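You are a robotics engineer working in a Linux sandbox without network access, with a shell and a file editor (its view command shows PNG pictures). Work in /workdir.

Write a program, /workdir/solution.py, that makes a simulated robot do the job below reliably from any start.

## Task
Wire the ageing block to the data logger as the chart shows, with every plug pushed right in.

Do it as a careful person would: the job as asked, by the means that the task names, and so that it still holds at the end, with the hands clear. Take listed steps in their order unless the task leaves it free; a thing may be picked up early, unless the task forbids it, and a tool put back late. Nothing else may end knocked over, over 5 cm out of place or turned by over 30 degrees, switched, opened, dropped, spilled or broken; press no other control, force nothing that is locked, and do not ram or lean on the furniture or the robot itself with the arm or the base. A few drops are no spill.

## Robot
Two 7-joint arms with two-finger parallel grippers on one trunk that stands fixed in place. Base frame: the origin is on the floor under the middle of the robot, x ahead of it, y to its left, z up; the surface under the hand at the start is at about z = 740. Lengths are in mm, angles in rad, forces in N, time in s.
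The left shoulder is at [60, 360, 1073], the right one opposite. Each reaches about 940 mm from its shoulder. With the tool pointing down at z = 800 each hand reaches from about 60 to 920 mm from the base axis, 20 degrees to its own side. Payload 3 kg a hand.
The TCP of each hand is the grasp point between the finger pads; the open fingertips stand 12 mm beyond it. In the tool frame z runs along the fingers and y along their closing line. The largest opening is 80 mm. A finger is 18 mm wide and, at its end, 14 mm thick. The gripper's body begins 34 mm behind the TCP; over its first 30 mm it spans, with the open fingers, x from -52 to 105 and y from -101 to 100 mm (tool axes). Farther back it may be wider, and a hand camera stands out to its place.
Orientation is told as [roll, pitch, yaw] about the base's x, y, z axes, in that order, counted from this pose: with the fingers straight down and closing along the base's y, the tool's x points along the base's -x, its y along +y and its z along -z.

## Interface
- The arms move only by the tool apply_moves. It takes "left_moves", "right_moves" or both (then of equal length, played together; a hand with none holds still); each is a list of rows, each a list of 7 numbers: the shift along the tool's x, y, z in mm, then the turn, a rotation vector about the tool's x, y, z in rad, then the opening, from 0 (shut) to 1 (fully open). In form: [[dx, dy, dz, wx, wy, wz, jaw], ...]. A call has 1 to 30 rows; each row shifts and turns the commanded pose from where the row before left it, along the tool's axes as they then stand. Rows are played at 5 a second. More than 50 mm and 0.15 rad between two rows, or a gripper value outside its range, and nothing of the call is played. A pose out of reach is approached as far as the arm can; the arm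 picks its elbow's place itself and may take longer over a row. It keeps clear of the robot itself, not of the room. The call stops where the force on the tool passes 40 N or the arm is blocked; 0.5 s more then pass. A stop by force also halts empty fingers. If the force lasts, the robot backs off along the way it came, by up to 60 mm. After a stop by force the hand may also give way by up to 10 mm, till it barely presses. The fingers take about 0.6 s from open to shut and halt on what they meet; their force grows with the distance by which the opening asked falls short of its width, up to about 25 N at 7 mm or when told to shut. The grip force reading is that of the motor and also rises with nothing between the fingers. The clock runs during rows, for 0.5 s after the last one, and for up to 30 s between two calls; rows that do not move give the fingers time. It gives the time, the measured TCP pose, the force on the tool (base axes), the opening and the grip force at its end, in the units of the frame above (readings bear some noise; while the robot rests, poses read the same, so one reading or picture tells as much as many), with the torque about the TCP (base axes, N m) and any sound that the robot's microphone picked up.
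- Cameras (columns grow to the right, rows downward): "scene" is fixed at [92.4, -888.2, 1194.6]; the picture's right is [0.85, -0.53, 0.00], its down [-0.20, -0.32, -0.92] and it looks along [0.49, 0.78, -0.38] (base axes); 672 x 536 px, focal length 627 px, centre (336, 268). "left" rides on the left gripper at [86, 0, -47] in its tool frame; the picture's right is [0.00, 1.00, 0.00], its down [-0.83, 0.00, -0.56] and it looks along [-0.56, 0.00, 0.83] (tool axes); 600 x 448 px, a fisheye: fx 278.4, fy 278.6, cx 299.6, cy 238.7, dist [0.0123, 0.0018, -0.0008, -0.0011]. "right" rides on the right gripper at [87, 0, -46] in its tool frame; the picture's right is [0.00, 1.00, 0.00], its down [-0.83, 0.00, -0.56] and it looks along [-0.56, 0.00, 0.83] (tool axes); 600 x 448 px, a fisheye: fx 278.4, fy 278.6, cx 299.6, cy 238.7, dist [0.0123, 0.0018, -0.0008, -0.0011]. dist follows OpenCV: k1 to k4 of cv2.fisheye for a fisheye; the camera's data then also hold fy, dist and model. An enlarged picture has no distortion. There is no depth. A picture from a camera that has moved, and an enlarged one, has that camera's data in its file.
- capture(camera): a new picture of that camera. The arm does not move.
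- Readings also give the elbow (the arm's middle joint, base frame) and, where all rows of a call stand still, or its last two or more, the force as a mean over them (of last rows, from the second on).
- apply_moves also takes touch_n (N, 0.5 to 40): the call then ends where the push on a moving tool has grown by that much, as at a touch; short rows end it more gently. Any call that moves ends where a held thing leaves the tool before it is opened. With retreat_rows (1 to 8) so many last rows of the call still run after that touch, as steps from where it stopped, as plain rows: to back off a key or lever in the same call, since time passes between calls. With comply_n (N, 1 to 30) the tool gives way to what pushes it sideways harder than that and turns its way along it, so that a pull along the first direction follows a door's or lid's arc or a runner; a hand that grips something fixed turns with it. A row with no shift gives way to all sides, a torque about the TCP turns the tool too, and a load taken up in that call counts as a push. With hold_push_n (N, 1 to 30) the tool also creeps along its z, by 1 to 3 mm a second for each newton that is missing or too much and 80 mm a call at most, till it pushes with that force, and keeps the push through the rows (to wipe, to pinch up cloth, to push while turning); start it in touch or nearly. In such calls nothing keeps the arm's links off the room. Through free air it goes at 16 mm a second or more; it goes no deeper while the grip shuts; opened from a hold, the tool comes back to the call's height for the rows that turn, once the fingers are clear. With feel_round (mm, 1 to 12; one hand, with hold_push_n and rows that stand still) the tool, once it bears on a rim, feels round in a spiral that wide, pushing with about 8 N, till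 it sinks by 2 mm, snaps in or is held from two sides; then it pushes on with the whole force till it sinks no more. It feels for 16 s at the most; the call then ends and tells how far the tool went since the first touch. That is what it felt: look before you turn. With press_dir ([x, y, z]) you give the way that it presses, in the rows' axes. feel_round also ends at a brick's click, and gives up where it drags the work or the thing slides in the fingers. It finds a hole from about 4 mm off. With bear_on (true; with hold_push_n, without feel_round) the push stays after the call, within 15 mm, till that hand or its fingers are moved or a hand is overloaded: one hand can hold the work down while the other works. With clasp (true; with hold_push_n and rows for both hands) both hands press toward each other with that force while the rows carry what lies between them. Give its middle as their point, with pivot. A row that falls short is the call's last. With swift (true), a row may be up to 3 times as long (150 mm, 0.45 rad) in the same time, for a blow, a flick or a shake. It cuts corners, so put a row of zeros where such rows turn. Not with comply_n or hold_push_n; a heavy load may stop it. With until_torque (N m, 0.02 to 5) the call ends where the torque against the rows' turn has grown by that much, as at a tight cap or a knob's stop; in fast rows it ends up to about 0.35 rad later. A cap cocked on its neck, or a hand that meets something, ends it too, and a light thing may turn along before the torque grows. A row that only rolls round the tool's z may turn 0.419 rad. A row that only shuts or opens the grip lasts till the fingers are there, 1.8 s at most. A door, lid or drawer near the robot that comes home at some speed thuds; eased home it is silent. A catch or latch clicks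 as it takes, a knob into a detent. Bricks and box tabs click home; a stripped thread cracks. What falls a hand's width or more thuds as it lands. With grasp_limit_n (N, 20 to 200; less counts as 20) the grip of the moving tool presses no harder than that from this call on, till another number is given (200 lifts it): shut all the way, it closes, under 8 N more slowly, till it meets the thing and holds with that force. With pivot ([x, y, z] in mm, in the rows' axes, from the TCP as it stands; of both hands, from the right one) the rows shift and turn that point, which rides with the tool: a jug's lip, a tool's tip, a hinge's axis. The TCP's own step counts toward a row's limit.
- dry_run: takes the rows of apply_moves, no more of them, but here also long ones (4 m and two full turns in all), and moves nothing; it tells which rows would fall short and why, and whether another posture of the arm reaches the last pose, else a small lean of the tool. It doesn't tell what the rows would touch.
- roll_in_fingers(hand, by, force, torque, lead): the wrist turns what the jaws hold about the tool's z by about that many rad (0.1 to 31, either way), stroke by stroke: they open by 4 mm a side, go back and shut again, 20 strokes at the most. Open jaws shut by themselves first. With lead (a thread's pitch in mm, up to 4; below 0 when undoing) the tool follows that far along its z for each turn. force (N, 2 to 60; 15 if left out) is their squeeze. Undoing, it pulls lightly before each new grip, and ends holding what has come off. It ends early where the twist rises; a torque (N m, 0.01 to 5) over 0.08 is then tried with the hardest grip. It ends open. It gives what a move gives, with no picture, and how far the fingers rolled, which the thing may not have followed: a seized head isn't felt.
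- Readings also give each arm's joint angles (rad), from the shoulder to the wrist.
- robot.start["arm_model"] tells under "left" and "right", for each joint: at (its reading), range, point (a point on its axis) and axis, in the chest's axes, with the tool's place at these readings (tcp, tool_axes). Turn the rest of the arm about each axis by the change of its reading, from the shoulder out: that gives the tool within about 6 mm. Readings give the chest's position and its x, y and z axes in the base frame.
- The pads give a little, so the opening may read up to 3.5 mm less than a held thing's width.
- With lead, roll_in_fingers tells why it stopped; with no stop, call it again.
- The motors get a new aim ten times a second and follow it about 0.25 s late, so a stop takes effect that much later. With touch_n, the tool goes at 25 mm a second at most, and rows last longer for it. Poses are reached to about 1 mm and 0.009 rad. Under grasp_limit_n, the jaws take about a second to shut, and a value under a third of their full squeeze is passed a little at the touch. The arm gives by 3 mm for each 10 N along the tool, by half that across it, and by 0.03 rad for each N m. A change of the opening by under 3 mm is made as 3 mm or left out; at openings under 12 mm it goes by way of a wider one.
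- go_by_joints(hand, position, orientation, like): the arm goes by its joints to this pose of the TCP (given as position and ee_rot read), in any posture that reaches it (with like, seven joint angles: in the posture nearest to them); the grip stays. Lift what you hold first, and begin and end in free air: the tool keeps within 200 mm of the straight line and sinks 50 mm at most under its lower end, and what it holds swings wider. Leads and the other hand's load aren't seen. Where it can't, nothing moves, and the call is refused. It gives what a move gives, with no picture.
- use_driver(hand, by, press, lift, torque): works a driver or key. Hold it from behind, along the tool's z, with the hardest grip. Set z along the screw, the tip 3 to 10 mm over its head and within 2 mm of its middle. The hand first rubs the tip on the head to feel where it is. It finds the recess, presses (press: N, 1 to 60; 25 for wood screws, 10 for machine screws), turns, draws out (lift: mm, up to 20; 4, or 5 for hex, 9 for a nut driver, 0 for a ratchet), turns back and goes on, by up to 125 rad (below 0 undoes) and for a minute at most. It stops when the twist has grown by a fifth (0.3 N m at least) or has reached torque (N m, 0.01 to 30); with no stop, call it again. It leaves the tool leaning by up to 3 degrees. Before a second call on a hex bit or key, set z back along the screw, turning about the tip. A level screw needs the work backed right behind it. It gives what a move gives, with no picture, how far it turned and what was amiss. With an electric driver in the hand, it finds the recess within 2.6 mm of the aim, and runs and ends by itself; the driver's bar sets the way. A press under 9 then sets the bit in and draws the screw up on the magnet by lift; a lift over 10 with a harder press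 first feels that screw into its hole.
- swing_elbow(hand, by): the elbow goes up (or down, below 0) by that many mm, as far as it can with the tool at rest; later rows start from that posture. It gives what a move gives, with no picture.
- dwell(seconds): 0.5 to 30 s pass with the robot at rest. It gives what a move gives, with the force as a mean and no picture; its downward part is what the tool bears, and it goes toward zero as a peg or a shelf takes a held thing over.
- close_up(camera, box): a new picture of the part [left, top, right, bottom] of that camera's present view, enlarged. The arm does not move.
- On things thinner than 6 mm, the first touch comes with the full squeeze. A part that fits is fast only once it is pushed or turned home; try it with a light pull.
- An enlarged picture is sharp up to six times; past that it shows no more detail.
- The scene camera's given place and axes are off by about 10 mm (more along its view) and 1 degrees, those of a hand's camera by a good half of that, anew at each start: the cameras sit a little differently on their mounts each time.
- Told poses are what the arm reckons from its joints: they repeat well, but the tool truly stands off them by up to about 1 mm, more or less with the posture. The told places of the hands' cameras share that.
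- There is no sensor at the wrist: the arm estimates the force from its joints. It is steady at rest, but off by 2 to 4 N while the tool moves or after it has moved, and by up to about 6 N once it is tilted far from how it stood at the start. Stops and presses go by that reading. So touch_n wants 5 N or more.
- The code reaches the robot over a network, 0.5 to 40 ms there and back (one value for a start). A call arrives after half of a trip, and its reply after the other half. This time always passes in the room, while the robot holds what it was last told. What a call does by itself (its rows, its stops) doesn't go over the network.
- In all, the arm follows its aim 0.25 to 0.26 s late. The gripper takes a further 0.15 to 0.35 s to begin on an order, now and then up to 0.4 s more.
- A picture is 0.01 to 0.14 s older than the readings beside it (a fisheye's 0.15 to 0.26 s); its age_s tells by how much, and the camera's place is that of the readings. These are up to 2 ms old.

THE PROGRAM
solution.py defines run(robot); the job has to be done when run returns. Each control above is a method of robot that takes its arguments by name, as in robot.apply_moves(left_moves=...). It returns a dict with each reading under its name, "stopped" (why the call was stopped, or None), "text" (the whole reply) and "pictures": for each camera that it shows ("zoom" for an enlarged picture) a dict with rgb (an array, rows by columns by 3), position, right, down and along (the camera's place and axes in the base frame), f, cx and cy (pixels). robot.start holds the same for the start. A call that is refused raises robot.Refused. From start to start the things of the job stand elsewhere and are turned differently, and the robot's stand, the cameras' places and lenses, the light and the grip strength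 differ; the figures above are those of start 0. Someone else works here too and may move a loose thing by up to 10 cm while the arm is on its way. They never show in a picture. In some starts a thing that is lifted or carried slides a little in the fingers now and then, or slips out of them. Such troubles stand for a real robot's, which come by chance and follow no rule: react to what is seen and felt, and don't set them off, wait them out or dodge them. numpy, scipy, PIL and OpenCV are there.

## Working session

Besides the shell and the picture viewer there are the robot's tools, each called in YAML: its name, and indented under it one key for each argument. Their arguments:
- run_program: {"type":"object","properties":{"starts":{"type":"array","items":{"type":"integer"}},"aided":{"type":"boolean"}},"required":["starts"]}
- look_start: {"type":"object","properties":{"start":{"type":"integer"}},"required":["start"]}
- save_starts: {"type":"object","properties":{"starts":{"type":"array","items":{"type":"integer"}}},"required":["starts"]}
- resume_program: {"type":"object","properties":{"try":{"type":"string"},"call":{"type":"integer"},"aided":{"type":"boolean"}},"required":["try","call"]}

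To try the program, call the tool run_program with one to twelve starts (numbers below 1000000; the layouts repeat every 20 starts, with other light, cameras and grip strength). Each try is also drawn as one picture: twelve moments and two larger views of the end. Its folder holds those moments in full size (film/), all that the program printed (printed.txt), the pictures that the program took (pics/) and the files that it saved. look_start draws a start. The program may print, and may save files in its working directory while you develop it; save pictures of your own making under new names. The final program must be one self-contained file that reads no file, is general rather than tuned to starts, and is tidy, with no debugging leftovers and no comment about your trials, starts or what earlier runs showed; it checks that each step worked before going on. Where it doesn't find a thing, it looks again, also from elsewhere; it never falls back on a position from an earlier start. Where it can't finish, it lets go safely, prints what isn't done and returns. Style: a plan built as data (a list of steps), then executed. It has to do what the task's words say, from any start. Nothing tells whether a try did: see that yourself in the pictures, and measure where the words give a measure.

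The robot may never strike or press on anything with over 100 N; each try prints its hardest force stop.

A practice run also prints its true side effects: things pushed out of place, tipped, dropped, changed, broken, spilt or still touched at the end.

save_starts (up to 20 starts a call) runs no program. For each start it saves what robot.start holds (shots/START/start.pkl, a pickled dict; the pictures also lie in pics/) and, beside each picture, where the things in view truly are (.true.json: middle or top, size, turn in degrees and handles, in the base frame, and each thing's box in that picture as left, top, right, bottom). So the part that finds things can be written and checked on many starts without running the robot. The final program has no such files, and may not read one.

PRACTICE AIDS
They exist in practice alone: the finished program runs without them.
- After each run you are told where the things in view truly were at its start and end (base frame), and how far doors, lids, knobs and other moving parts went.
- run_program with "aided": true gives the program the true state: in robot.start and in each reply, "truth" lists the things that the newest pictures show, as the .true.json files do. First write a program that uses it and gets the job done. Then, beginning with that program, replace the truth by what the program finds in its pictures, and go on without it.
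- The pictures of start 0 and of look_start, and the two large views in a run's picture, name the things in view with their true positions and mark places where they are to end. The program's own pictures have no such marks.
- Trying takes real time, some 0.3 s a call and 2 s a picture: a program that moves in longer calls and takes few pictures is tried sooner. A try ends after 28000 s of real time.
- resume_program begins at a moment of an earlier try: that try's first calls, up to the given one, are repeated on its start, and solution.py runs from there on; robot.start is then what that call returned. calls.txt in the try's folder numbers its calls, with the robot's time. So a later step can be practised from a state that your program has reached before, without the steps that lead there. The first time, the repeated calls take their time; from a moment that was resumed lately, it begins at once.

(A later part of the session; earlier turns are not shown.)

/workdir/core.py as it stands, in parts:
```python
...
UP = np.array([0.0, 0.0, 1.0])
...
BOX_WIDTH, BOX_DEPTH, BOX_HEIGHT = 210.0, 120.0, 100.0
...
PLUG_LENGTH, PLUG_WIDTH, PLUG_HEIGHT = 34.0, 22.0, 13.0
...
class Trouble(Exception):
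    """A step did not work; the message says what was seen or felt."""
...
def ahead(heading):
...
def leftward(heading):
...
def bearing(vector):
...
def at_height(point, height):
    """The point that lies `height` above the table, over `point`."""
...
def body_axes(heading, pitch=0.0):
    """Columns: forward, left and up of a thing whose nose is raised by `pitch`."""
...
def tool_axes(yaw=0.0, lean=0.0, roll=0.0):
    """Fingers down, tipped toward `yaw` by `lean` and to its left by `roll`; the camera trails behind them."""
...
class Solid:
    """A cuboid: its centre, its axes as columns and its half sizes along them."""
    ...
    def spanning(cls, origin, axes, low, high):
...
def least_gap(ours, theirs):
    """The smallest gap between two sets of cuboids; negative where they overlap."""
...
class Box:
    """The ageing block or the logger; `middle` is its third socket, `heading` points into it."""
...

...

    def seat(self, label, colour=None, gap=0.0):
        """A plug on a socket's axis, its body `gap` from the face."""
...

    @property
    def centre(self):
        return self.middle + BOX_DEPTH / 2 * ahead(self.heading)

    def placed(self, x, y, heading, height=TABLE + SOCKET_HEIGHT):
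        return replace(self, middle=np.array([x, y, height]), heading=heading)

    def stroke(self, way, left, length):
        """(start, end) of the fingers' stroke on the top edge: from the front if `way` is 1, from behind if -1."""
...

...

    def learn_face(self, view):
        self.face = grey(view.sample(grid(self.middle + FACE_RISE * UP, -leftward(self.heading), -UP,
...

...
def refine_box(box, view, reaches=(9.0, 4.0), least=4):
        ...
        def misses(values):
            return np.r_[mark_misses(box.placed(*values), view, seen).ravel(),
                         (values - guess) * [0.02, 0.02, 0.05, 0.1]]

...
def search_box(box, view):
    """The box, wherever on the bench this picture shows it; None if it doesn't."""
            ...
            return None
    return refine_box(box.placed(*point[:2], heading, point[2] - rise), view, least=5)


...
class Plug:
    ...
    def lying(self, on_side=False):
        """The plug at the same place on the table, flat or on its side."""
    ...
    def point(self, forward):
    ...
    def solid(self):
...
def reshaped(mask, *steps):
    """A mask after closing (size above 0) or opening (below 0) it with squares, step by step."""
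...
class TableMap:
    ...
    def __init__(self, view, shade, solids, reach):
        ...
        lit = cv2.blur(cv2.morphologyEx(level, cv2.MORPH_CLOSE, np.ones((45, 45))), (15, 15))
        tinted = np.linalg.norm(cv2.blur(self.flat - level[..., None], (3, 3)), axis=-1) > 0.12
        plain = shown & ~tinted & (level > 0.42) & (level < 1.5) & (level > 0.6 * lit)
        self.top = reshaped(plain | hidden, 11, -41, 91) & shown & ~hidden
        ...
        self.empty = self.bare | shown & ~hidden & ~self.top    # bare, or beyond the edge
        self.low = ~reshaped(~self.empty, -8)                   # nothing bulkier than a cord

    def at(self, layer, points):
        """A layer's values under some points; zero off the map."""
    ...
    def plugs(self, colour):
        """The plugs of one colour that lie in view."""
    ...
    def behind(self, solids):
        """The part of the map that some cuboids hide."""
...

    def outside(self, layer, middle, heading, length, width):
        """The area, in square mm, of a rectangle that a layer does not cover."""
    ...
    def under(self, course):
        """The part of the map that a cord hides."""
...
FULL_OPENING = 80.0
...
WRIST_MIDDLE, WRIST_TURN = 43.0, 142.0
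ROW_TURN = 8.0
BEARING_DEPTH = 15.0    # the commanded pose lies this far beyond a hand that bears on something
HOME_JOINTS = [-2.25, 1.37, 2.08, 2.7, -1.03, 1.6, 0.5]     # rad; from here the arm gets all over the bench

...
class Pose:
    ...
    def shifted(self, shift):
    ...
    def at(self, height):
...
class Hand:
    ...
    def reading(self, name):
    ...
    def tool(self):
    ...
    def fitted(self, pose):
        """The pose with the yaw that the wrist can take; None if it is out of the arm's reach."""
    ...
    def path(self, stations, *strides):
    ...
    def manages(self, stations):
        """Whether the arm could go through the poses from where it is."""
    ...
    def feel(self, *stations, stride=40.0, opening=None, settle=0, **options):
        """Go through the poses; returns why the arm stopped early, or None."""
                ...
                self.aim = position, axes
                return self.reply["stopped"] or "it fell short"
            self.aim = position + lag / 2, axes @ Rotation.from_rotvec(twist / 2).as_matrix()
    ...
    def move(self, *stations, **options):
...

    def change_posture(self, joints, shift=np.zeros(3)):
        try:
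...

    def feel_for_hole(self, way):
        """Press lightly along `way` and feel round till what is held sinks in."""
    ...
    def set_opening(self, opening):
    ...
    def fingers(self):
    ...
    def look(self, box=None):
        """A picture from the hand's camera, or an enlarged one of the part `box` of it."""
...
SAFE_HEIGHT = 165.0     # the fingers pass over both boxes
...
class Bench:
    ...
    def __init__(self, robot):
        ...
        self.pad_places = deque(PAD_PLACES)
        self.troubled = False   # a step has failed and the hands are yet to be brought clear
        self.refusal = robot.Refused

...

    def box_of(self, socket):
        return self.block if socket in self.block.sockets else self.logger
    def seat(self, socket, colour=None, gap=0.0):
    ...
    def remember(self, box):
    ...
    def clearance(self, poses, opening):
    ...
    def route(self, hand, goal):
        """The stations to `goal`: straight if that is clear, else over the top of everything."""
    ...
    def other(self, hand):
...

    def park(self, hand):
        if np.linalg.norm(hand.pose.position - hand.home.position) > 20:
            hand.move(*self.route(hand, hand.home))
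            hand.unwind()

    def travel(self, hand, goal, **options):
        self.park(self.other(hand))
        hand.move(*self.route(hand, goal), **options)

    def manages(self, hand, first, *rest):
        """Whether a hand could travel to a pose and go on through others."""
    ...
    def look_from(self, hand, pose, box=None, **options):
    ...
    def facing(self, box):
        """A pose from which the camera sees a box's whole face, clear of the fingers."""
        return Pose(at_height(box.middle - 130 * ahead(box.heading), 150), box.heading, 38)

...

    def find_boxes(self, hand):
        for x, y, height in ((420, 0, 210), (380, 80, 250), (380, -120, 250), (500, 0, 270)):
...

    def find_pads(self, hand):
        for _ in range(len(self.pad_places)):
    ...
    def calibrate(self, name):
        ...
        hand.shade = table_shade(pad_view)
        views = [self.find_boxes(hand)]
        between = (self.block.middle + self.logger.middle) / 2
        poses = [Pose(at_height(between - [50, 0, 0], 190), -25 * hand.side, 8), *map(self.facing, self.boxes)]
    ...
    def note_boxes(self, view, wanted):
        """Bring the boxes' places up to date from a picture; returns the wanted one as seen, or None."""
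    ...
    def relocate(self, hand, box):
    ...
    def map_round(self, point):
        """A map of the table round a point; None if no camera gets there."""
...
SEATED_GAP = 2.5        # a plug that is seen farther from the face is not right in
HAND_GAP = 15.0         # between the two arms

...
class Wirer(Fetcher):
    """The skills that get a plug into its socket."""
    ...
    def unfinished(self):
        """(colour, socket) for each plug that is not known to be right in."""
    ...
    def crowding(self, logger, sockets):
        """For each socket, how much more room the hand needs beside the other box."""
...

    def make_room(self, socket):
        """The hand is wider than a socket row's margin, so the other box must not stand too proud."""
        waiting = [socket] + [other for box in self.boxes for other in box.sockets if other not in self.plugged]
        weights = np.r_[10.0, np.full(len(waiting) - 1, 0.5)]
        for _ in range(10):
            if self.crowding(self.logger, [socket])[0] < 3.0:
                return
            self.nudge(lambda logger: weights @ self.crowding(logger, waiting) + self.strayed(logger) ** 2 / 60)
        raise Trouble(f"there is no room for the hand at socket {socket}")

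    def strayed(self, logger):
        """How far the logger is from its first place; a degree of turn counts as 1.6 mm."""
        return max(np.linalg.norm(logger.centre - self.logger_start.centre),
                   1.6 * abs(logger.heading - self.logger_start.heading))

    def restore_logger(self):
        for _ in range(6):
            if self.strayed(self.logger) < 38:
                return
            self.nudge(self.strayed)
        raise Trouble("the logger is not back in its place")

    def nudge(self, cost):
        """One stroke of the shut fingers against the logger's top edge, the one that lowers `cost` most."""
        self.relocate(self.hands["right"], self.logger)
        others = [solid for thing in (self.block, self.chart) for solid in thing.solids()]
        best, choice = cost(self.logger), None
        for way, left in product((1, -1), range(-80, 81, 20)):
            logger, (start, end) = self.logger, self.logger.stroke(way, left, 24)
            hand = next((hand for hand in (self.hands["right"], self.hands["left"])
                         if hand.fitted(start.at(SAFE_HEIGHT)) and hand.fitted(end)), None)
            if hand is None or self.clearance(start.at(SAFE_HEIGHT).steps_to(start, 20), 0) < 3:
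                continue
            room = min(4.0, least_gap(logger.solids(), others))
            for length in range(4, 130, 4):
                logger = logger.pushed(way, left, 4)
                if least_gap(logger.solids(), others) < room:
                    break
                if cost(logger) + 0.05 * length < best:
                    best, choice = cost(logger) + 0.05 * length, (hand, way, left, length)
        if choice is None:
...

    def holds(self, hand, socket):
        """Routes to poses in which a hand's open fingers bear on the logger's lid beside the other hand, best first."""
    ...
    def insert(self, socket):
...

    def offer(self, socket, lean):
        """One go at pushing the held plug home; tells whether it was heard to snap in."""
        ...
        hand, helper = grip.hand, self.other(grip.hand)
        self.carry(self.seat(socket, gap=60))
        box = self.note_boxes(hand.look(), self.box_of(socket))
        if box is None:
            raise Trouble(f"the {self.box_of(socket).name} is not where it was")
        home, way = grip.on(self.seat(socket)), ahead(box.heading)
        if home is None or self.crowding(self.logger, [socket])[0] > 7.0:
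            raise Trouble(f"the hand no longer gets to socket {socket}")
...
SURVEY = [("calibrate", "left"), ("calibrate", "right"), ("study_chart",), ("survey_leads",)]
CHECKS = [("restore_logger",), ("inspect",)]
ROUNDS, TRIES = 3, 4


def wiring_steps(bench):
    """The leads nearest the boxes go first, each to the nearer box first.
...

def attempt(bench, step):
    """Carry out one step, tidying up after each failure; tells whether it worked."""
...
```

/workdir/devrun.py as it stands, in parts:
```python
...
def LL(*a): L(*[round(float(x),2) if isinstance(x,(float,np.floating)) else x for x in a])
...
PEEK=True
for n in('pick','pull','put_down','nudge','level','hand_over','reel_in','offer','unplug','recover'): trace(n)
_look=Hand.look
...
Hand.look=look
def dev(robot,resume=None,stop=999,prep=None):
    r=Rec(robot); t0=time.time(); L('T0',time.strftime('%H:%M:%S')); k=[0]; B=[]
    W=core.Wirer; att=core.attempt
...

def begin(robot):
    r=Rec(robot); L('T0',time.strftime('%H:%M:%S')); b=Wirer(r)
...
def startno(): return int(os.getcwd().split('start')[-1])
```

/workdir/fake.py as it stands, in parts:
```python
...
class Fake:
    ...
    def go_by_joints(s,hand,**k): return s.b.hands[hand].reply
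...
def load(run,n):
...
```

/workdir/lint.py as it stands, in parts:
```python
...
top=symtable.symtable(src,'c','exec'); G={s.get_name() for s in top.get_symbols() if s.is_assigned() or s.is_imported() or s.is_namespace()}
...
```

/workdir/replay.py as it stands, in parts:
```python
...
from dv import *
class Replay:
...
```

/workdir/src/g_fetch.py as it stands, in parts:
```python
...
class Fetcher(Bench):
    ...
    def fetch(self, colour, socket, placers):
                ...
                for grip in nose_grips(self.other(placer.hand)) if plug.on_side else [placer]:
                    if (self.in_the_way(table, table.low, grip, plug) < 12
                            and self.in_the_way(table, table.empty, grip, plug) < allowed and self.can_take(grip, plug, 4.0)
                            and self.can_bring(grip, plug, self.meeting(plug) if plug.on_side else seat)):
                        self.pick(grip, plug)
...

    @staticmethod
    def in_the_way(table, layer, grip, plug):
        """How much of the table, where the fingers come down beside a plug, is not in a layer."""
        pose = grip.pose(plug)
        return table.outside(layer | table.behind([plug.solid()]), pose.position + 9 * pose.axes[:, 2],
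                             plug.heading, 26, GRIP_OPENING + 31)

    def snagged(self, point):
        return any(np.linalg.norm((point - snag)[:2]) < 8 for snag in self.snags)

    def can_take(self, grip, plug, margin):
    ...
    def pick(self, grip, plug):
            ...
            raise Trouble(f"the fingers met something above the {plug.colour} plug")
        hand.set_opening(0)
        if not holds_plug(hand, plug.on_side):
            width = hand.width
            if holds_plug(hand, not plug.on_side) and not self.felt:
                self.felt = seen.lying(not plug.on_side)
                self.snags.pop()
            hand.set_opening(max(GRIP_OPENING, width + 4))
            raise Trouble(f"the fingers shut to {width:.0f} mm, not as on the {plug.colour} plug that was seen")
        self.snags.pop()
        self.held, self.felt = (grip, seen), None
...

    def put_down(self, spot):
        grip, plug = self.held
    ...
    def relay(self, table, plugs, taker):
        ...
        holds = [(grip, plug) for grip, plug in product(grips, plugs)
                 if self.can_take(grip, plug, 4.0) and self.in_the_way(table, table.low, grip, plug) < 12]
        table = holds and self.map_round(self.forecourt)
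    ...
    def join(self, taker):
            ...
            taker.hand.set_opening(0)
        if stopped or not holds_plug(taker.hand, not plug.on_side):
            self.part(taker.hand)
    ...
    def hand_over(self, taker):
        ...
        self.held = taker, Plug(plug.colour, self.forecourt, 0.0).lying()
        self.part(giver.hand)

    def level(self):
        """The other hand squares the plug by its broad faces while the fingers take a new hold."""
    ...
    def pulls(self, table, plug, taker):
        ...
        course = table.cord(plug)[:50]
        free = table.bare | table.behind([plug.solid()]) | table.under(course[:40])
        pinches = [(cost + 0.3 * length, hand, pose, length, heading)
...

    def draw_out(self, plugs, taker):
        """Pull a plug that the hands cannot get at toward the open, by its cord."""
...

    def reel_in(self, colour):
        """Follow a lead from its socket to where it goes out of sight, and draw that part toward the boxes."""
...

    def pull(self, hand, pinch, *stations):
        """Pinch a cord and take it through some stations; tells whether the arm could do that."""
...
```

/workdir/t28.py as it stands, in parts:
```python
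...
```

```bash
cd /workdir && rm -rf src_old5 && cp -r src src_old5 && cat > ed.py <<'E'
def sub(f,a,b,n=1):
    p=f'/workdir/src/{f}.py'; s=open(p).read()
    assert s.count(a)>=1,(f,a)
    assert n==0 or s.count(a)==n,(f,s.count(a),a)
    open(p,'w').write(s.replace(a,b))
def between(f,a,z,b):
    p=f'/workdir/src/{f}.py'; s=open(p).read()
    assert s.count(a)==1,(f,s.count(a),a)
    i=s.index(a); j=s.index(z,i+1) if z else len(s)
    open(p,'w').write(s[:i]+b+s[j:])
E
python - <<'E'
from ed import *
between('b_boxes','    def stroke(self','    def learn_face','''    def stroke(self, side, left, length):
        """(start, end) of the shut fingers' stroke against a wall's top.

        The stroke goes `side` degrees to the left of the box's heading and passes `left` of its centre.
        """
        way = self.heading + side
        if side % 180:      # edgewise, as the gap between the boxes is narrow
            back, angles = BOX_WIDTH / 2 + 11.5, (self.heading + 90, 0.0, -10.0)
        else:
            back, angles = BOX_DEPTH / 2 + 18, (self.heading, 12.0, 0.0)
        start = Pose(at_height(self.centre + left * leftward(way) - back * ahead(way), 86 if side == 180 else 94), *angles)
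        return start, start.shifted((length + 9) * ahead(way) + 0.2 * length * (side == 0) * UP)

    def pushed(self, side, left, length):
        """Where a short stroke leaves it."""
        turn = -length * left / (left ** 2 + (135.0 if side % 180 else 90.0) ** 2)
        centre, heading = self.centre + (length + turn * left) * ahead(self.heading + side), self.heading + np.degrees(turn)
        return self.placed(*(centre - BOX_DEPTH / 2 * ahead(heading))[:2], heading)

    def solids(self):
        """The casing, and the things on its lid, which stand back from its edges."""
        foot, axes, side = at_height(self.middle, 0), body_axes(self.heading), BOX_WIDTH / 2
        return [Solid.spanning(foot, axes, (0, -side, 0), (BOX_DEPTH, side, BOX_HEIGHT)),
                Solid.spanning(foot, axes, (30, 8 - side, 0), (BOX_DEPTH - 10, side - 8, BOX_HEIGHT + self.clutter))]

''')
sub('b_boxes','(values - guess) * [0.02, 0.02, 0.05, 0.1]','(values - guess) * [0.02, 0.02, 0.12, 0.1]')
sub('b_boxes','point[2] - rise), view, least=5)','point[2] - rise), view, least=5 if box.face is None else 4)')

# shadows
sub('d_leads','''        tinted = np.linalg.norm(cv2.blur(self.flat - level[..., None], (3, 3)), axis=-1) > 0.12
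        plain = shown & ~tinted &''','''        self.tinted = np.linalg.norm(cv2.blur(self.flat - level[..., None], (3, 3)), axis=-1) > 0.12
        plain = shown & ~self.tinted &''')
sub('d_leads','''        self.low = ~reshaped(~self.empty, -8)                   # nothing bulkier than a cord
''','')
sub('d_leads','''    def outside(self, layer''','''    def taken_by(self, plug):
        """The part of the map that a plug hides or shades."""
        body = plug.solid()
        return self.behind([body]) | self.behind([replace(body, half=body.half + [9, 9, 0])]) & ~self.tinted

    def outside(self, layer''')

# hands
between('e_hand','    def change_posture','    def feel_for_hole','''    def change_posture(self, joints, pose):
        """Go by the joints to a pose, in the posture nearest to `joints`."""
        turn = Rotation.from_matrix(pose.axes @ tool_axes()).as_euler("xyz")
        try:
            self.reply = self.robot.go_by_joints(hand=self.name, position=pose.position.tolist(),
                                                 orientation=turn.tolist(), like=list(joints))
            self.aim, self.yaw = self.tool, pose.yaw
        except self.robot.Refused as refusal:
            print(f"the {self.name} arm keeps its posture: {refusal}")

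    def unwind(self):
        """At home: take up the usual posture again."""
        if np.abs(self.reading("joint angles") - HOME_JOINTS).max() > 1.0:
            self.change_posture(HOME_JOINTS, self.home)

    def unlock(self):
        """Bend the elbow again if it has gone straight; rows cannot do that."""
        joints, inward = self.reading("joint angles"), ahead(bearing(self.shoulder - self.tool[0]))
        if joints[3] < 0.55:
            self.change_posture([*joints[:3].tolist(), 1.0, *joints[4:].tolist()],
                                replace(self.pose, position=self.tool[0] + 35 * inward + 15 * UP))

''')
sub('e_hand','or "it fell short"','or FELL_SHORT')
sub('e_hand','''ROW_TURN = 8.0
''','''ROW_TURN = 8.0
FELL_SHORT = "it fell short"
''')
between('f_bench','    def park(self','    def travel','''    def park(self, hand):
        if np.linalg.norm(hand.pose.position - hand.home.position) > 20:
            if hand.feel(*self.route(hand, hand.home)) == FELL_SHORT:
                hand.feel(hand.pose.at(260))
                hand.change_posture(HOME_JOINTS, hand.home)
            if np.linalg.norm(hand.pose.position - hand.home.position) > 20:
                raise Trouble(f"the {hand.name} arm did not get home: {hand.reply['stopped'] or FELL_SHORT}")
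            hand.unwind()

''')
sub('f_bench','box.middle - 130 * ahead(box.heading), 150), box.heading, 38)','box.middle - 115 * ahead(box.heading), 150), box.heading, 28)')
between('f_bench','    def find_boxes','    def find_pads','''    def find_boxes(self, hand, boxes):
        for x, y, height in ((420, 0, 210), (380, 80, 250), (380, -120, 250), (500, 0, 270), (500, -200, 220)):
            view = self.look_from(hand, Pose(at_height((x, y), height), 0, 32))
            found = [search_box(box, view) for box in boxes]
            if None not in found:
                for box in found:
                    self.remember(box)
                return view
        raise Trouble(f"the {' or the '.join(box.name for box in boxes)} was not found")

''')
sub('f_bench','views = [self.find_boxes(hand)]','views = [self.find_boxes(hand, self.boxes)]')
sub('f_bench','''box):
            self.find_boxes(hand)''','''box):
            self.find_boxes(hand, [box])''')
sub('f_bench','''        self.troubled = False   # a step has failed and the hands are yet to be brought clear
''','')
sub('f_bench','''    def box_of(self''','''    @property
    def clock(self):
        return max(hand.reply["time_s"] for hand in self.hands.values())

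    def box_of(self''')

# fetching
sub('g_fetch','''                    if (self.in_the_way(table, table.low, grip, plug) < 12
                            and self.in_the_way(table, table.empty, grip, plug) < allowed and self.can_take(grip, plug, 4.0)
''','''                    if (self.in_the_way(table, grip, plug) < allowed and self.can_take(grip, plug, 4.0)
''')
between('g_fetch','    @staticmethod\n    def in_the_way','    def snagged','''    @staticmethod
    def in_the_way(table, grip, plug):
        """The area of cords where the fingers come down beside a plug; infinite if anything bulkier lies there."""
        pose, free = grip.pose(plug), table.empty | table.taken_by(plug)
        anything, bulky = (
            table.outside(layer, pose.position + 9 * pose.axes[:, 2], plug.heading, 26, GRIP_OPENING + 31)
            for layer in (free, ~reshaped(~free, -8)))
        return anything if bulky < 12 else np.inf

''')
sub('g_fetch','self.in_the_way(table, table.low, grip, plug) < 12]','self.in_the_way(table, grip, plug) < np.inf]')
between('g_fetch','    @staticmethod\n    def lay_down','    def put_down','''    @staticmethod
    def lay_down(hand, pose):
        """Let go on the table, and open wide on the way up so that no cord stays caught between the fingers."""
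        hand.feel(pose.shifted(25 * UP), stride=15)
        hand.feel(pose, stride=5, touch_n=7)
        hand.set_opening(max(hand.width + 9, 26))
        hand.move(hand.pose.shifted(50 * UP), stride=20)
        hand.move(hand.pose.shifted(30 * UP), opening=FULL_OPENING, settle=3)

''')
sub('g_fetch','''        if stopped or not holds_plug(taker.hand, not plug.on_side):''','''        if stopped or not PLUG_HEIGHT - 2 < taker.hand.width < PLUG_WIDTH + 2:''')
sub('g_fetch','''        self.part(giver.hand)
''','''        self.part(giver.hand)
        self.check_hold()
''')
sub('g_fetch','''        hand.set_opening(0)
        self.part(self.other(hand))
''','''        hand.set_opening(0)
        self.part(self.other(hand))
        self.check_hold()

    def check_hold(self):
        grip, plug = self.held
        if not holds_plug(grip.hand):
            raise Trouble(f"the {plug.colour} plug does not lie square in the {grip.hand.name} hand")
''')
sub('g_fetch','free = table.bare | table.behind([plug.solid()]) | table.under(course[:40])','free = table.bare | table.taken_by(plug) | table.under(course[:40])')
between('g_fetch','    def draw_out','    def reel_in','''    def rakes(self, table, plug, taker):
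        """(cost, hand, stations, spot): strokes of the shut fingers that draw a plug along by its side."""
        free = table.bare | table.taken_by(plug)
        for hand, side, skew, distance in product(self.hands.values(), (90, -90), range(-30, 31, 10), (60, 100)):
            yaw = plug.heading + side + skew
            start = hand.fitted(Pose(at_height(plug.point(-8) + (22 + abs(skew) / 5) * ahead(yaw), 20), yaw, 20))
            if start and not self.snagged(start.position) and self.clearance([start, start.shifted(40 * UP)], 0) > 2:
                end = start.shifted(-distance * ahead(yaw))
                spot = replace(plug, centre=plug.centre - distance * ahead(yaw))
                if self.can_pull_to(hand, end) and not self.tethered(plug.colour, spot.centre):
                    litter = table.outside(free | table.hidden, start.position + 4 * ahead(yaw), yaw, 22, 32)
                    yield (120 + abs(skew) + litter / 2 + 0.4 * distance + self.awkwardness(table, free, spot, taker),
                           hand, [start, end], spot)

    def draw_out(self, plugs, taker):
        """Bring a plug that the hands cannot get at toward the open."""
        table = self.map_round(plugs[0].centre - [70, 0, 0])
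        ways = [(*way, skill) for plug in plugs if table
                for planner, skill in ((self.pulls, self.pull), (self.rakes, self.rake))
                for way in planner(table, plug, taker)]
        for _, hand, stations, spot, skill in sorted(ways, key=lambda way: way[0]):
            if skill(hand, *stations):
                self.lying[spot.colour] = [spot]
                return
        self.snags.clear()
        raise Trouble(f"the {plugs[0].colour} lead lies where the hands get at neither plug nor cord")

''')
between('g_fetch','    def pull(self',None,'''    def reach_down(self, hand, opening, start, *stations):
        """Bring the fingers down to the table for a stroke; tells whether the arm can make that stroke."""
        if not self.manages(hand, start.shifted(HOVER * UP), start, *stations):
            return False
        self.snags.append(start.position)
        self.travel(hand, start.shifted(HOVER * UP), opening=opening)
        hand.move(start.shifted(20 * UP), stride=12)
        hand.feel(start, stride=5, touch_n=7)
        return True

    def pull(self, hand, pinch, *stations):
        """Pinch a cord and take it through some stations; tells whether the arm could do that."""
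        if not self.reach_down(hand, PINCH_OPENING, pinch, *stations):
            return False
        hand.set_opening(0)
        if hand.width > 1.0:
            hand.feel(*stations, stride=15, touch_n=9)
        self.lay_down(hand, hand.pose.at(17))
        return True

    def rake(self, hand, start, end):
        if not self.reach_down(hand, 0, start, end):
            return False
        if hand.tool[0][2] < start.position[2] + 3:
            hand.feel(end, stride=15, touch_n=9)
        hand.move(hand.pose.shifted(10 * ahead(start.yaw) + 5 * UP), hand.pose.shifted(HOVER * UP), stride=20)
        return True
''')

# wiring
between('h_wiring','    def make_room','    def holds(self','''    def make_room(self, socket):
        """The hand is wider than a socket row's margin, so the other box must not stand too proud."""
        waiting = [socket] + [other for box in self.boxes for other in box.sockets if other not in self.plugged]
        weights = np.r_[10.0, np.full(len(waiting) - 1, 1.0)]
        for _ in range(10):
            if self.crowding(self.logger, [socket])[0] < 3.0:
                return
            self.nudge(lambda logger: weights @ self.crowding(logger, waiting) + self.strayed(logger) ** 2 / 60)
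        raise Trouble(f"there is no room for the hand at socket {socket}")

    def strayed(self, logger):
        """How far the logger is from its first place; a degree of turn counts as 1.6 mm."""
        return max(np.linalg.norm(logger.centre - self.logger_start.centre),
                   1.6 * abs(logger.heading - self.logger_start.heading))

    def restore_logger(self):
        for _ in range(6):
            if self.strayed(self.logger) < STRAY_LIMIT:
                return
            self.nudge(self.strayed)
        raise Trouble("the logger is not back in its place")

    def strokes(self, hand, cost):
        """(cost afterwards, side, left, length) for the strokes that a hand could give the logger."""
        others = [solid for thing in (self.block, self.chart) for solid in thing.solids()]
        room = min(4.0, least_gap(self.logger.solids(), others))
        farthest = max(self.logger.centre[0], self.logger_start.centre[0] + STRAY_LIMIT - 8) + 1
        for side, left in [*product((0, 180), range(-80, 81, 20)), *product((90, -90), range(-45, 46, 15))]:
            logger, (start, end) = self.logger, self.logger.stroke(side, left, 24)
            if not (hand.fitted(start.at(SAFE_HEIGHT)) and hand.fitted(end) and self.clearance([start], 0) > 1):
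                continue
            for length in range(4, 100, 4):
                logger = logger.pushed(side, left, 4)
                if least_gap(logger.solids(), others) < room or logger.centre[0] > farthest:
                    break
                yield cost(logger) + 0.05 * length, side, left, length

    def nudge(self, cost):
        """One stroke of the shut fingers against the logger, the one that lowers `cost` most."""
        hand = self.hands["right"]
        self.relocate(hand, self.logger)
        after, side, left, length = min(self.strokes(hand, cost), default=(np.inf, 0, 0, 0))
        if after >= cost(self.logger):
            raise Trouble("the logger cannot be shifted the way it has to go")
        start, end = self.logger.stroke(side, left, min(length, 32))
        if not hand.fitted(end):
            start, end = self.logger.stroke(side, left, 24)
        self.travel(hand, start.at(SAFE_HEIGHT), opening=0)
        hand.move(start, stride=10, touch_n=12)
        hand.feel(end, stride=4)
        hand.unlock()
        eased = hand.pose.shifted(-8 * ahead(self.logger.heading + side))
        hand.move(eased, eased.at(SAFE_HEIGHT), stride=20)
        self.relocate(hand, self.logger)

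''')
sub('h_wiring','''HAND_GAP = 15.0 ''','''STRAY_LIMIT = 44.0      # how far from its place the logger may be left
HAND_GAP = 15.0 ''')
sub('h_wiring','''        self.carry(self.seat(socket, gap=60))
        box = self.note_boxes(hand.look(), self.box_of(socket))
        if box is None:
            raise Trouble(f"the {self.box_of(socket).name} is not where it was")
        home, way = grip.on(self.seat(socket)), ahead(box.heading)
''','''        self.carry(self.seat(socket, gap=60))
        self.sight(hand, self.box_of(socket))
        home, way = grip.on(self.seat(socket)), ahead(self.box_of(socket).heading)
''')
sub('h_wiring','''    def offer(self''','''    def sight(self, hand, box):
        """See exactly where a box is, past the plug in the hand."""
        start = hand.pose
        for left, rise in ((0, 22), (45, 30), (-45, 30), (0, 0), (0, 55)):
            hand.move(start.shifted(left * leftward(box.heading) + rise * UP), stride=25, settle=2)
            if self.note_boxes(hand.look(), box):
                return
        raise Trouble(f"the {box.name} is not where it was")

    def offer(self''')
between('i_plan','def attempt(bench',None,'''def works(bench, step):
    name, *arguments = step
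    try:
        getattr(bench, name)(*arguments)
        return True
    except (Trouble, bench.refusal) as trouble:
        print(f"{' '.join(step)}: {trouble}")
        return False


def attempt(bench, step):
    """Carry out one step, tidying up after each failure; tells whether it worked."""
    for _ in range(TRIES):
        if works(bench, step):
            return True
        for remedy in REMEDIES:
            if works(bench, remedy):
                break
    return False


def wire(bench):
    """Go through the plan till every plug is seen to be in; returns what is left undone."""
    for step in SURVEY:
        if not attempt(bench, step):
            return [f"nothing is wired, as the step '{' '.join(step)}' failed"]
    for _ in range(ROUNDS):
        for step in wiring_steps(bench):
            if bench.clock < PATIENCE:
                attempt(bench, step)
        undone = [f"the step '{step[0]}' failed" for step in CHECKS if not attempt(bench, step)]
        undone += [f"the {colour} plug is not right in socket {socket}" for colour, socket in bench.unfinished()]
        if not undone or bench.clock > PATIENCE:
            break
    return undone


def run(robot):
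    bench = Wirer(robot)
    undone = wire(bench)
    if not attempt(bench, ("withdraw",)):
        undone.append("the hands are not clear")
    print("not done: " + "; ".join(undone) if undone else "done: every plug snapped in and is seen in its socket")
''')
sub('i_plan','''ROUNDS, TRIES = 3, 4
''','''REMEDIES = [("recover",), ("recover",), ("withdraw",)]
ROUNDS, TRIES = 4, 3
PATIENCE = 3000.0       # seconds after which no further plug is begun
''')
E
python -c "import dv" && cat lint.py | head -30; python lint.py; grep -n "relay\|in_the_way" src/g_fetch.py | head
```

```text
import ast,builtins,sys,re,symtable
src=open(sys.argv[1] if len(sys.argv)>1 else 'core.py').read(); t=ast.parse(src)
top=symtable.symtable(src,'c','exec'); G={s.get_name() for s in top.get_symbols() if s.is_assigned() or s.is_imported() or s.is_namespace()}
def walk(tb):
    for s in tb.get_symbols():
        if s.is_global() and s.is_referenced() and s.get_name() not in G and not hasattr(builtins,s.get_name()): print('undefined',s.get_name(),tb.get_name())
    for c in tb.get_children(): walk(c)
walk(top)
names=G|{n.name for n in ast.walk(t) if isinstance(n,ast.FunctionDef)}
for n in sorted(names):
    if len(re.findall(r'\b'+n+r'\b',src))<2 and n not in('run',) and not n.startswith('__'): print('unused',n)
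attrs={n.attr for n in ast.walk(t) if isinstance(n,ast.Attribute) and isinstance(n.value,ast.Name) and n.value.id in('self','bench','hand')}
known=names|{n.attr for n in ast.walk(t) if isinstance(n,ast.Attribute) and isinstance(n.ctx,ast.Store)}|{n.target.id for n in ast.walk(t) if isinstance(n,ast.AnnAssign)}
print('unknown attrs',attrs-known); print('long',[i+1 for i,l in enumerate(src.split('\n')) if len(l)>125])
unknown attrs set()
long [1471, 1641, 1652]
83:                    if (self.in_the_way(table, grip, plug) < allowed and self.can_take(grip, plug, 4.0)
89:            if not self.relay(table, plugs_free, placers[0]):
98:    def in_the_way(table, grip, plug):
187:    def relay(self, table, plugs, taker):
191:                 if self.can_take(grip, plug, 4.0) and self.in_the_way(table, grip, plug) < np.inf]
```

```bash
cd /workdir && cat > t35.py <<'E'
from t34 import *
def sim(i,order):
    b=bench(i); out=[]
    def nudge(cost):
        after,side,left,length=min(b.strokes(b.hands['right'],cost),default=(np.inf,0,0,0))
        if after>=cost(b.logger): raise Trouble('stuck')
        for _ in range(min(length,32)//4): b.logger=b.logger.pushed(side,left,4)
        out.append({0:'F',180:'H',90:'R',-90:'G'}[side]+f'{left}/{min(length,32)}')
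    b.nudge=nudge
    for s in order:
        try: b.make_room(s)
        except Trouble as t: out.append('!'+s)
        if len(out) and out[-1][-1]!=')' and not out[-1][0]=='!': out[-1]+=f'({s}:{b.strayed(b.logger):.0f})'
        b.plugged[s]='red'
    try: b.restore_logger()
    except Trouble: out.append('!rest')
    return ' '.join(out)+f' => {b.strayed(b.logger):.0f}'
if __name__=='__main__':
  for i in range(20):
    t=time.time(); print(i,sim(i,'C42AD53EB1'),'|',sim(i,'C4D5B12A3E'),round(time.time()-t))
E
python t35.py
```

```text
0 H-80/32 H-80/16(2:27) => 27 | H-80/32 H-80/16(1:27) => 27 3
1 G-45/24(D:22) F80/32 F60/24(E:43) H-20/32(1:19) => 19 | G-45/24(D:22) F80/32 F80/28(E:42) => 42 3
2 F0/16(D:16) F-40/16(E:29) => 29 | F0/16(D:16) F40/8(E:23) => 23 2
3 H-80/32(2:18) => 18 | H-80/32(1:18) => 18 1
4 H-80/16(2:9) H-80/4(1:11) => 11 | H-80/20(1:11) F80/16(E:2) => 2 2
5  => 0 |  => 0 0
6 G-45/12(2:11) G-45/32 R-30/32(1:14) => 14 | G-45/32 R-45/32(1:13) => 13 2
7 H-60/12(2:8) => 8 | H-60/12(1:8) => 8 2
8 G-45/28(D:25) G-30/32 F-40/24(E:57) R30/32 => 28 | G-45/28(D:25) F80/32 F80/28(E:44) R0/8 => 41 2
9 F40/20(D:17) F-40/12(E:27) => 27 | F40/20(D:17) F60/8(E:22) => 22 1
10  => 0 |  => 0 0
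11 G-45/20(2:18) G-45/32 F-80/8(1:47) R45/32 => 18 | G-45/32 F-80/32 F-80/20(1:37) => 37 2
12 H-80/24(2:13) => 13 | H-80/24(1:13) => 13 1
13 F40/4(E:3) => 3 | F40/4(E:3) => 3 1
14 H-80/24(2:13) => 13 | H-80/24(1:13) => 13 2
15 G-45/32(D:29) G-45/32 G-45/12(E:68) R45/32 => 40 | G-45/32(D:29) G-45/32 G-45/12(E:68) R45/32 => 40 3
16 F0/24(D:24) => 24 | F0/24(D:24) => 24 1
17 F0/32(D:32) F80/8 R45/4(E:37) R-45/4 R-45/4 R-45/4 R-45/4 !1 => 41 | F0/32(D:32) F80/8 R45/4(E:37) => 37 1
18 H-80/32 H-80/8(2:22) => 22 | H-80/32 H-80/8(1:22) => 22 3
19 F80/8(D:4) => 4 | F80/8(D:4) => 4 1
```

```bash
cd /workdir && python - <<'E'
from ed import *
sub('b_boxes','def stroke(self, side, left, length):','def stroke(self, hand, side, left, length):')
sub('b_boxes','(self.heading + 90, 0.0, -10.0)','(self.heading - 90 * hand.side, 0.0, 10.0 * hand.side)')
between('h_wiring','    def strokes(self','    def holds(self','''    def strokes(self, cost):
        """(cost afterwards, hand, side, left, length) for the strokes that the logger could be given."""
        others = [solid for thing in (self.block, self.chart) for solid in thing.solids()]
        room = min(4.0, least_gap(self.logger.solids(), others))
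        farthest = max(self.logger.centre[0], self.logger_start.centre[0] + STRAY_LIMIT - 6) + 1
        for side, left in [*product((0, 180), range(-80, 81, 20)), *product((90, -90), range(-45, 46, 15))]:
            hand = next((hand for hand in (self.hands["right"], self.hands["left"])
                         if self.can_stroke(hand, side, left, 24)), None)
            logger = self.logger
            for length in range(4, 100, 4) if hand else ():
                logger = logger.pushed(side, left, 4)
                if least_gap(logger.solids(), others) < room or logger.centre[0] > farthest:
                    break
                yield cost(logger) + 0.05 * length, hand, side, left, length

    def can_stroke(self, hand, *stroke):
        start, end = self.logger.stroke(hand, *stroke)
        return hand.fitted(start.at(SAFE_HEIGHT)) and hand.fitted(end) and self.clearance([start], 0) > 1

    def nudge(self, cost):
        """One stroke of the shut fingers against the logger, the one that lowers `cost` most."""
        self.relocate(self.hands["right"], self.logger)
        best = min(self.strokes(cost), key=lambda stroke: stroke[0], default=None)
        if best is None or best[0] >= cost(self.logger):
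            raise Trouble("the logger cannot be shifted the way it has to go")
        _, hand, side, left, length = best
        start, end = self.logger.stroke(hand, side, left, min(length, 32 if self.can_stroke(hand, side, left, 32) else 24))
        self.travel(hand, start.at(SAFE_HEIGHT), opening=0)
        hand.move(start, stride=10, touch_n=12)
        hand.feel(end, stride=4)
        hand.unlock()
        eased = hand.pose.shifted(-8 * ahead(self.logger.heading + side))
        hand.move(eased, eased.at(SAFE_HEIGHT), stride=20)
        self.relocate(hand, self.logger)

''')
E
cat > t35.py <<'E'
from t34 import *
def sim(i,order,seed=0):
    b=bench(i); out=[]; rn=np.random.default_rng(seed)
    def nudge(cost):
        best=min(b.strokes(cost),key=lambda s:s[0],default=None)
        if best is None or best[0]>=cost(b.logger): raise Trouble('stuck')
        _,hand,side,left,length=best; g=rn.uniform(.7,1.1) if seed else 1; e=rn.normal()*10*bool(seed)
        for _ in range(min(length,32)//4): b.logger=b.logger.pushed(side,left+e,4*g)
        out.append({0:'F',180:'H',90:'R',-90:'G'}[side]+'l'*(hand.name=='left')+f'{left}/{min(length,32)}')
    b.nudge=nudge
    for s in order:
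        try: b.make_room(s)
        except Trouble as t: out.append('!'+s)
        if len(out) and out[-1][-1]!=')' and not out[-1][0]=='!': out[-1]+=f'({s}:{b.strayed(b.logger):.0f})'
        b.plugged[s]='red'
        if seed and s in '12345' and rn.random()<.3:
            l=b.logger.pushed(0,(3-int(s))*40,rn.uniform(0,8))
            if least_gap(l.solids(),b.chart.solids())>0: b.logger=l
    try: b.restore_logger()
    except Trouble: out.append('!rest')
    return ' '.join(out)+f' => {b.strayed(b.logger):.0f}'
if __name__=='__main__':
  N=0;n=0
  for i in range(20):
    for seed in range(6):
        o=sim(i,['C42AD53EB1','C4D5B12A3E','C4D52A3EB1'][seed%3],seed); N+=1; n+=o.count('/')
        if '!' in o or o.count('/')>5: print(i,seed,o)
  print(N,n/N)
E
python t35.py
```

```text
8 0 G-45/28(D:25) F80/32 F60/28(E:47) R-45/4 R-45/4 R-45/4 R-45/4 R-45/4 R-45/4 R-45/4 !1 => 44
8 5 G-45/28(D:25) F80/32 F80/32 F80/8(E:46) F-80/4 R-45/4 R-45/4 R-45/4 R-45/4 R-45/4 R-45/4 R-45/4 R-45/4 R-45/4 !1 !rest => 44
120 2.25
```

```bash
cd /workdir && sed -i 's/np.full(len(waiting) - 1, 1.0)/np.full(len(waiting) - 1, 2.0)/; s/self.strayed(logger) \*\* 2 \/ 60/self.strayed(logger) ** 2 \/ 80/' src/h_wiring.py && python t35.py && python - <<'E'
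from t35 import *
for i in (1,2,8,9,15,16,17): print(i,sim(i,'C42AD53EB1'),'|',sim(i,'C4D5B12A3E'))
E
```

```text
1 2 F40/32 G30/24(D:39) G-45/32 G-45/20(E:70) R-45/32 H80/32 => 35
8 1 G-45/32(D:32) F80/32 F80/32 F80/12(E:49) R0/12 R0/4 => 44
120 2.066666666666667
1 G-30/32(D:30) G-30/28(E:57) R30/32 => 27 | G-30/32(D:30) F80/32 F80/24(E:46) H0/32 => 25
2 F-20/28(D:27) => 27 | F-20/28(D:27) => 27
8 G-45/32(D:29) G-45/32(E:58) R45/32 => 29 | G-45/32(D:29) F80/32 F80/32(E:48) R0/4 R0/4 R0/4 R0/4 R0/4 => 44
9 F0/28(D:28) => 28 | F0/28(D:28) => 28
15 G-45/32(D:29) G-45/32 G-45/12(E:68) R45/32 => 40 | G-45/32(D:29) G-45/32 G-45/12(E:68) R45/32 => 40
16 F0/24(D:24) => 24 | F0/24(D:24) => 24
17 F0/32(D:32) F80/12(E:39) Gl-30/32(1:48) H60/32 => 32 | F0/32(D:32) F80/12(E:39) => 39
```

```bash
cd /workdir && python - <<'E'
from ed import *
between('h_wiring','    def strayed','    def restore_logger','''    def strayed(self, logger):
        """How far the logger is from its first place; a degree of turn counts as 2 mm."""
        return np.linalg.norm([np.linalg.norm(logger.centre - self.logger_start.centre),
                               2.0 * (logger.heading - self.logger_start.heading)], 4)

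''')
sub('h_wiring','STRAY_LIMIT = 44.0','STRAY_LIMIT = 46.0')
sub('h_wiring','STRAY_LIMIT - 6) + 1','STRAY_LIMIT - 8) + 1')
E
python t35.py && python - <<'E'
from t35 import *
for i in (1,8,15,17,6,11): print(i,sim(i,'C42AD53EB1'),'|',sim(i,'C4D5B12A3E'))
E
python - <<'E'
import re
s=open('/workdir/devrun.py').read()
s=s.replace("'unplug','recover')","'unplug','recover','rake')").replace("def dev(robot,resume=None,stop=999,prep=None):\n","def dev(robot,resume=None,stop=999,prep=None,patience=1500):\n    core.PATIENCE=patience\n")
s=s.replace("def begin(robot)","""_stroke=Box.stroke
_travel=Wirer.travel
def travel(s,h,g,**k):
    if traceback.extract_stack()[-2].name=='nudge':
        f=sys._getframe(1).f_locals; LL('  > stroke',h.name,f['side'],f['left'],f['length'],'from',s.logger.centre[:2],s.logger.heading,'crowd',s.crowding(s.logger,'12DE'))
    return _travel(s,h,g,**k)
Wirer.travel=travel
def begin(robot)""")
open('/workdir/devrun.py','w').write(s)
s=open('/workdir/sm2').read().replace("recover='r')","recover='r',rake='k')"); open('/workdir/sm2','w').write(s)
E
cd /workdir; python t28.py 034_start43 2>&1 | tail -8 | cut -c1-200
```

```text
8 1 G-45/32(D:32) F80/32 F80/32 F80/12(E:51) R-45/12 R-45/4 => 45
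120 2.05
1 G-30/32(D:31) G-30/28(E:57) R30/32 => 27 | G-30/32(D:31) F80/32 F80/24(E:48) H-40/32 => 29
8 G-45/32(D:29) G-45/32(E:58) R45/32 => 29 | G-45/32(D:29) F80/32 F80/32(E:51) R-45/4 R-45/4 R-45/4 R-45/4 => 46
15 G-45/32(D:29) G-45/32 G-45/12(E:68) R45/32 => 40 | G-45/32(D:29) G-45/32 G-45/12(E:68) R45/32 => 40
17 F0/32(D:32) F80/12(E:39) Gl-30/32(1:48) H60/32 => 34 | F0/32(D:32) F80/12(E:39) => 39
6 G-45/32(2:29) R-45/32(1:16) => 16 | G-45/32 R-45/32(1:16) => 16
11 G-45/32(2:29) F-80/32 G-45/12(1:45) => 45 | G-45/32 F-80/32 G-45/12(1:45) => 45
end of replay (10, 'apply_moves', 'capture')
#7 works/calibrate l 9 [591.4, -10.0, 929.1] [0, -8, -25] F [0.3, -2.6, -1.0] w 80.0  
#8 works/calibrate capture left
#9 works/calibrate l 8 [504.9, 118.4, 890.5] [0, -38, -4] F [-0.7, -0.7, -1.8] w 80.0  
!! calibrate left: the left arm stopped: it fell short
  > recover
```

```bash
cd /workdir && python -c "import dv" && grep "checkpoint 5 " runs/034_start44/log.txt runs/034_start49/log.txt; cat > solution.py <<'E'
import sys; sys.path.insert(0,'/workdir')
from devrun import *
def run(robot):
    n=startno()
    dev(robot,resume=(f'034_start{n}',5),stop=7)
E
```

```text
runs/034_start44/log.txt:== checkpoint 5 call 91
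runs/034_start49/log.txt:== checkpoint 5 call 192
```

resume_program:
  try: "034_start44"
  call: 91
  aided: true

```text
start 44: the program crashed; ended at 162 s after 0 calls; force stops 0; side effects: none; picture: runs/036_start44/film.png
truly, at the start (base frame, mm): red lead middle [654.0, -289.0, 742.0]; red plug middle [798.0, -296.0, 746.0], turned -110.0 degrees; red plug middle [781.0, -343.0, 746.0], turned -110.0 degrees; yellow lead middle [601.0, 388.0, 742.0]; yellow plug middle [731.0, 442.0, 746.0], turned -78.0 degrees; yellow plug middle [742.0, 393.0, 746.0], turned -78.0 degrees; green lead middle [567.0, -2.0, 742.0]; green plug middle [555.0, -146.0, 746.0], turned 155.0 degrees; green plug middle [510.0, -125.0, 746.0], turned 155.0 degrees; blue lead middle [457.0, 242.0, 742.0]; blue plug middle [576.0, 318.0, 746.0], turned -67.0 degrees; blue plug middle [595.0, 272.0, 746.0], turned -67.0 degrees; black lead middle [523.0, -399.0, 742.0]; black plug middle [663.0, -413.0, 746.0], turned -106.0 degrees; black plug middle [650.0, -461.0, 746.0], turned -106.0 degrees; ageing block middle [657.0, 105.0, 800.0], turned -80.0 degrees
truly, at the end (base frame, mm): red lead middle [654.0, -289.0, 742.0]; red plug middle [798.0, -296.0, 746.0], turned -110.0 degrees; red plug middle [781.0, -343.0, 746.0], turned -110.0 degrees; yellow lead middle [601.0, 388.0, 742.0]; yellow plug middle [731.0, 442.0, 746.0], turned -78.0 degrees; yellow plug middle [742.0, 393.0, 746.0], turned -78.0 degrees; green lead middle [562.0, 50.0, 748.0]; green plug middle [555.0, -146.0, 746.0], turned 157.0 degrees; green plug middle [585.0, 92.0, 785.0], turned -80.0 degrees; blue lead middle [457.0, 242.0, 742.0]; blue plug middle [576.0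, 318.0, 746.0], turned -67.0 degrees; blue plug middle [595.0, 272.0, 746.0], turned -67.0 degrees; black lead middle [523.0, -399.0, 742.0]; black plug middle [663.0, -413.0, 746.0], turned -106.0 degrees; black plug middle [650.0, -461.0, 746.0], turned -106.0 degrees; ageing block middle [657.0, 105.0, 800.0], turned -80.0 degrees
Traceback (most recent call last):
  File "solution.py", line 5, in run
    dev(robot,resume=(f'034_start{n}',5),stop=7)
    ~~~^^^^^^^^^^^^^^^^^^^^^^^^^^^^^^^^^^^^^^^^^
  File "/workdir/devrun.py", line 53, in dev
    try: core.run(r)
         ~~~~~~~~^^^
  File "/workdir/core.py", line 1850, in run
    bench = Wirer(robot)
  File "/workdir/devrun.py", line 37, in mk
    core.Wirer=W; b=W(r)
                    ~^^^
  File "/workdir/core.py", line 1524, in __init__
    super().__init__(robot)
    ~~~~~~~~~~~~~~~~^^^^^^^
  File "/workdir/core.py", line 1179, in __init__
    super().__init__(robot)
    ~~~~~~~~~~~~~~~~^^^^^^^
  File "/workdir/core.py", line 904, in __init__
    self.hands = {name: Hand(robot, name) for name in ("left", "right")}
                        ~~~~^^^^^^^^^^^^^
  File "/workdir/core.py", line 756, in __init__
    camera, (position, axes) = View(robot.start["pictures"][name]), self.tool
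                                    ~~~~~~~~~~~~~~~~~~~~~~~^^^^^^
KeyError: 'left'
```

```bash
cd /workdir && python - <<'E'
s=open('/workdir/devrun.py').read()
s=s.replace("core.Wirer=W; b=W(r)\n","core.Wirer=W\n        if resume: r.start=pickle.load(open('/workdir/shots/0/start.pkl','rb'))\n        b=W(r)\n")
open('/workdir/devrun.py','w').write(s)
E
```

```text
(no output)
```

resume_program:
  try: "034_start44"
  call: 91
  aided: true

```text
start 44: the program ran to its end; ended at 272 s after 64 calls; force stops 0; side effects: none; picture: runs/037_start44/film.png
truly, at the start (base frame, mm): red lead middle [654.0, -289.0, 742.0]; red plug middle [798.0, -296.0, 746.0], turned -110.0 degrees; red plug middle [781.0, -343.0, 746.0], turned -110.0 degrees; yellow lead middle [601.0, 388.0, 742.0]; yellow plug middle [731.0, 442.0, 746.0], turned -78.0 degrees; yellow plug middle [742.0, 393.0, 746.0], turned -78.0 degrees; green lead middle [567.0, -2.0, 742.0]; green plug middle [555.0, -146.0, 746.0], turned 155.0 degrees; green plug middle [510.0, -125.0, 746.0], turned 155.0 degrees; blue lead middle [457.0, 242.0, 742.0]; blue plug middle [576.0, 318.0, 746.0], turned -67.0 degrees; blue plug middle [595.0, 272.0, 746.0], turned -67.0 degrees; black lead middle [523.0, -399.0, 742.0]; black plug middle [663.0, -413.0, 746.0], turned -106.0 degrees; black plug middle [650.0, -461.0, 746.0], turned -106.0 degrees; ageing block middle [657.0, 105.0, 800.0], turned -80.0 degrees
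truly, at the end (base frame, mm): red lead middle [551.0, -178.0, 752.0]; red plug middle [608.0, -96.0, 785.0], turned -90.0 degrees; yellow lead middle [601.0, 388.0, 742.0]; yellow plug middle [731.0, 442.0, 746.0], turned -78.0 degrees; yellow plug middle [742.0, 393.0, 746.0], turned -78.0 degrees; green lead middle [549.0, -8.0, 758.0]; green plug middle [607.0, -177.0, 785.0], turned -91.0 degrees; green plug middle [585.0, 92.0, 785.0], turned -80.0 degrees; blue lead middle [457.0, 242.0, 742.0]; blue plug middle [576.0, 318.0, 746.0], turned -67.0 degrees; blue plug middle [595.0, 272.0, 746.0], turned -67.0 degrees; black lead middle [523.0, -399.0, 742.0]; black plug middle [663.0, -413.0, 746.0], turned -106.0 degrees; black plug middle [650.0, -461.0, 746.0], turned -106.0 degrees; data logger middle [681.0, -137.0, 790.0], turned -91.0 degrees; ageing block middle [657.0, 105.0, 800.0], turned -80.0 degrees
3
```

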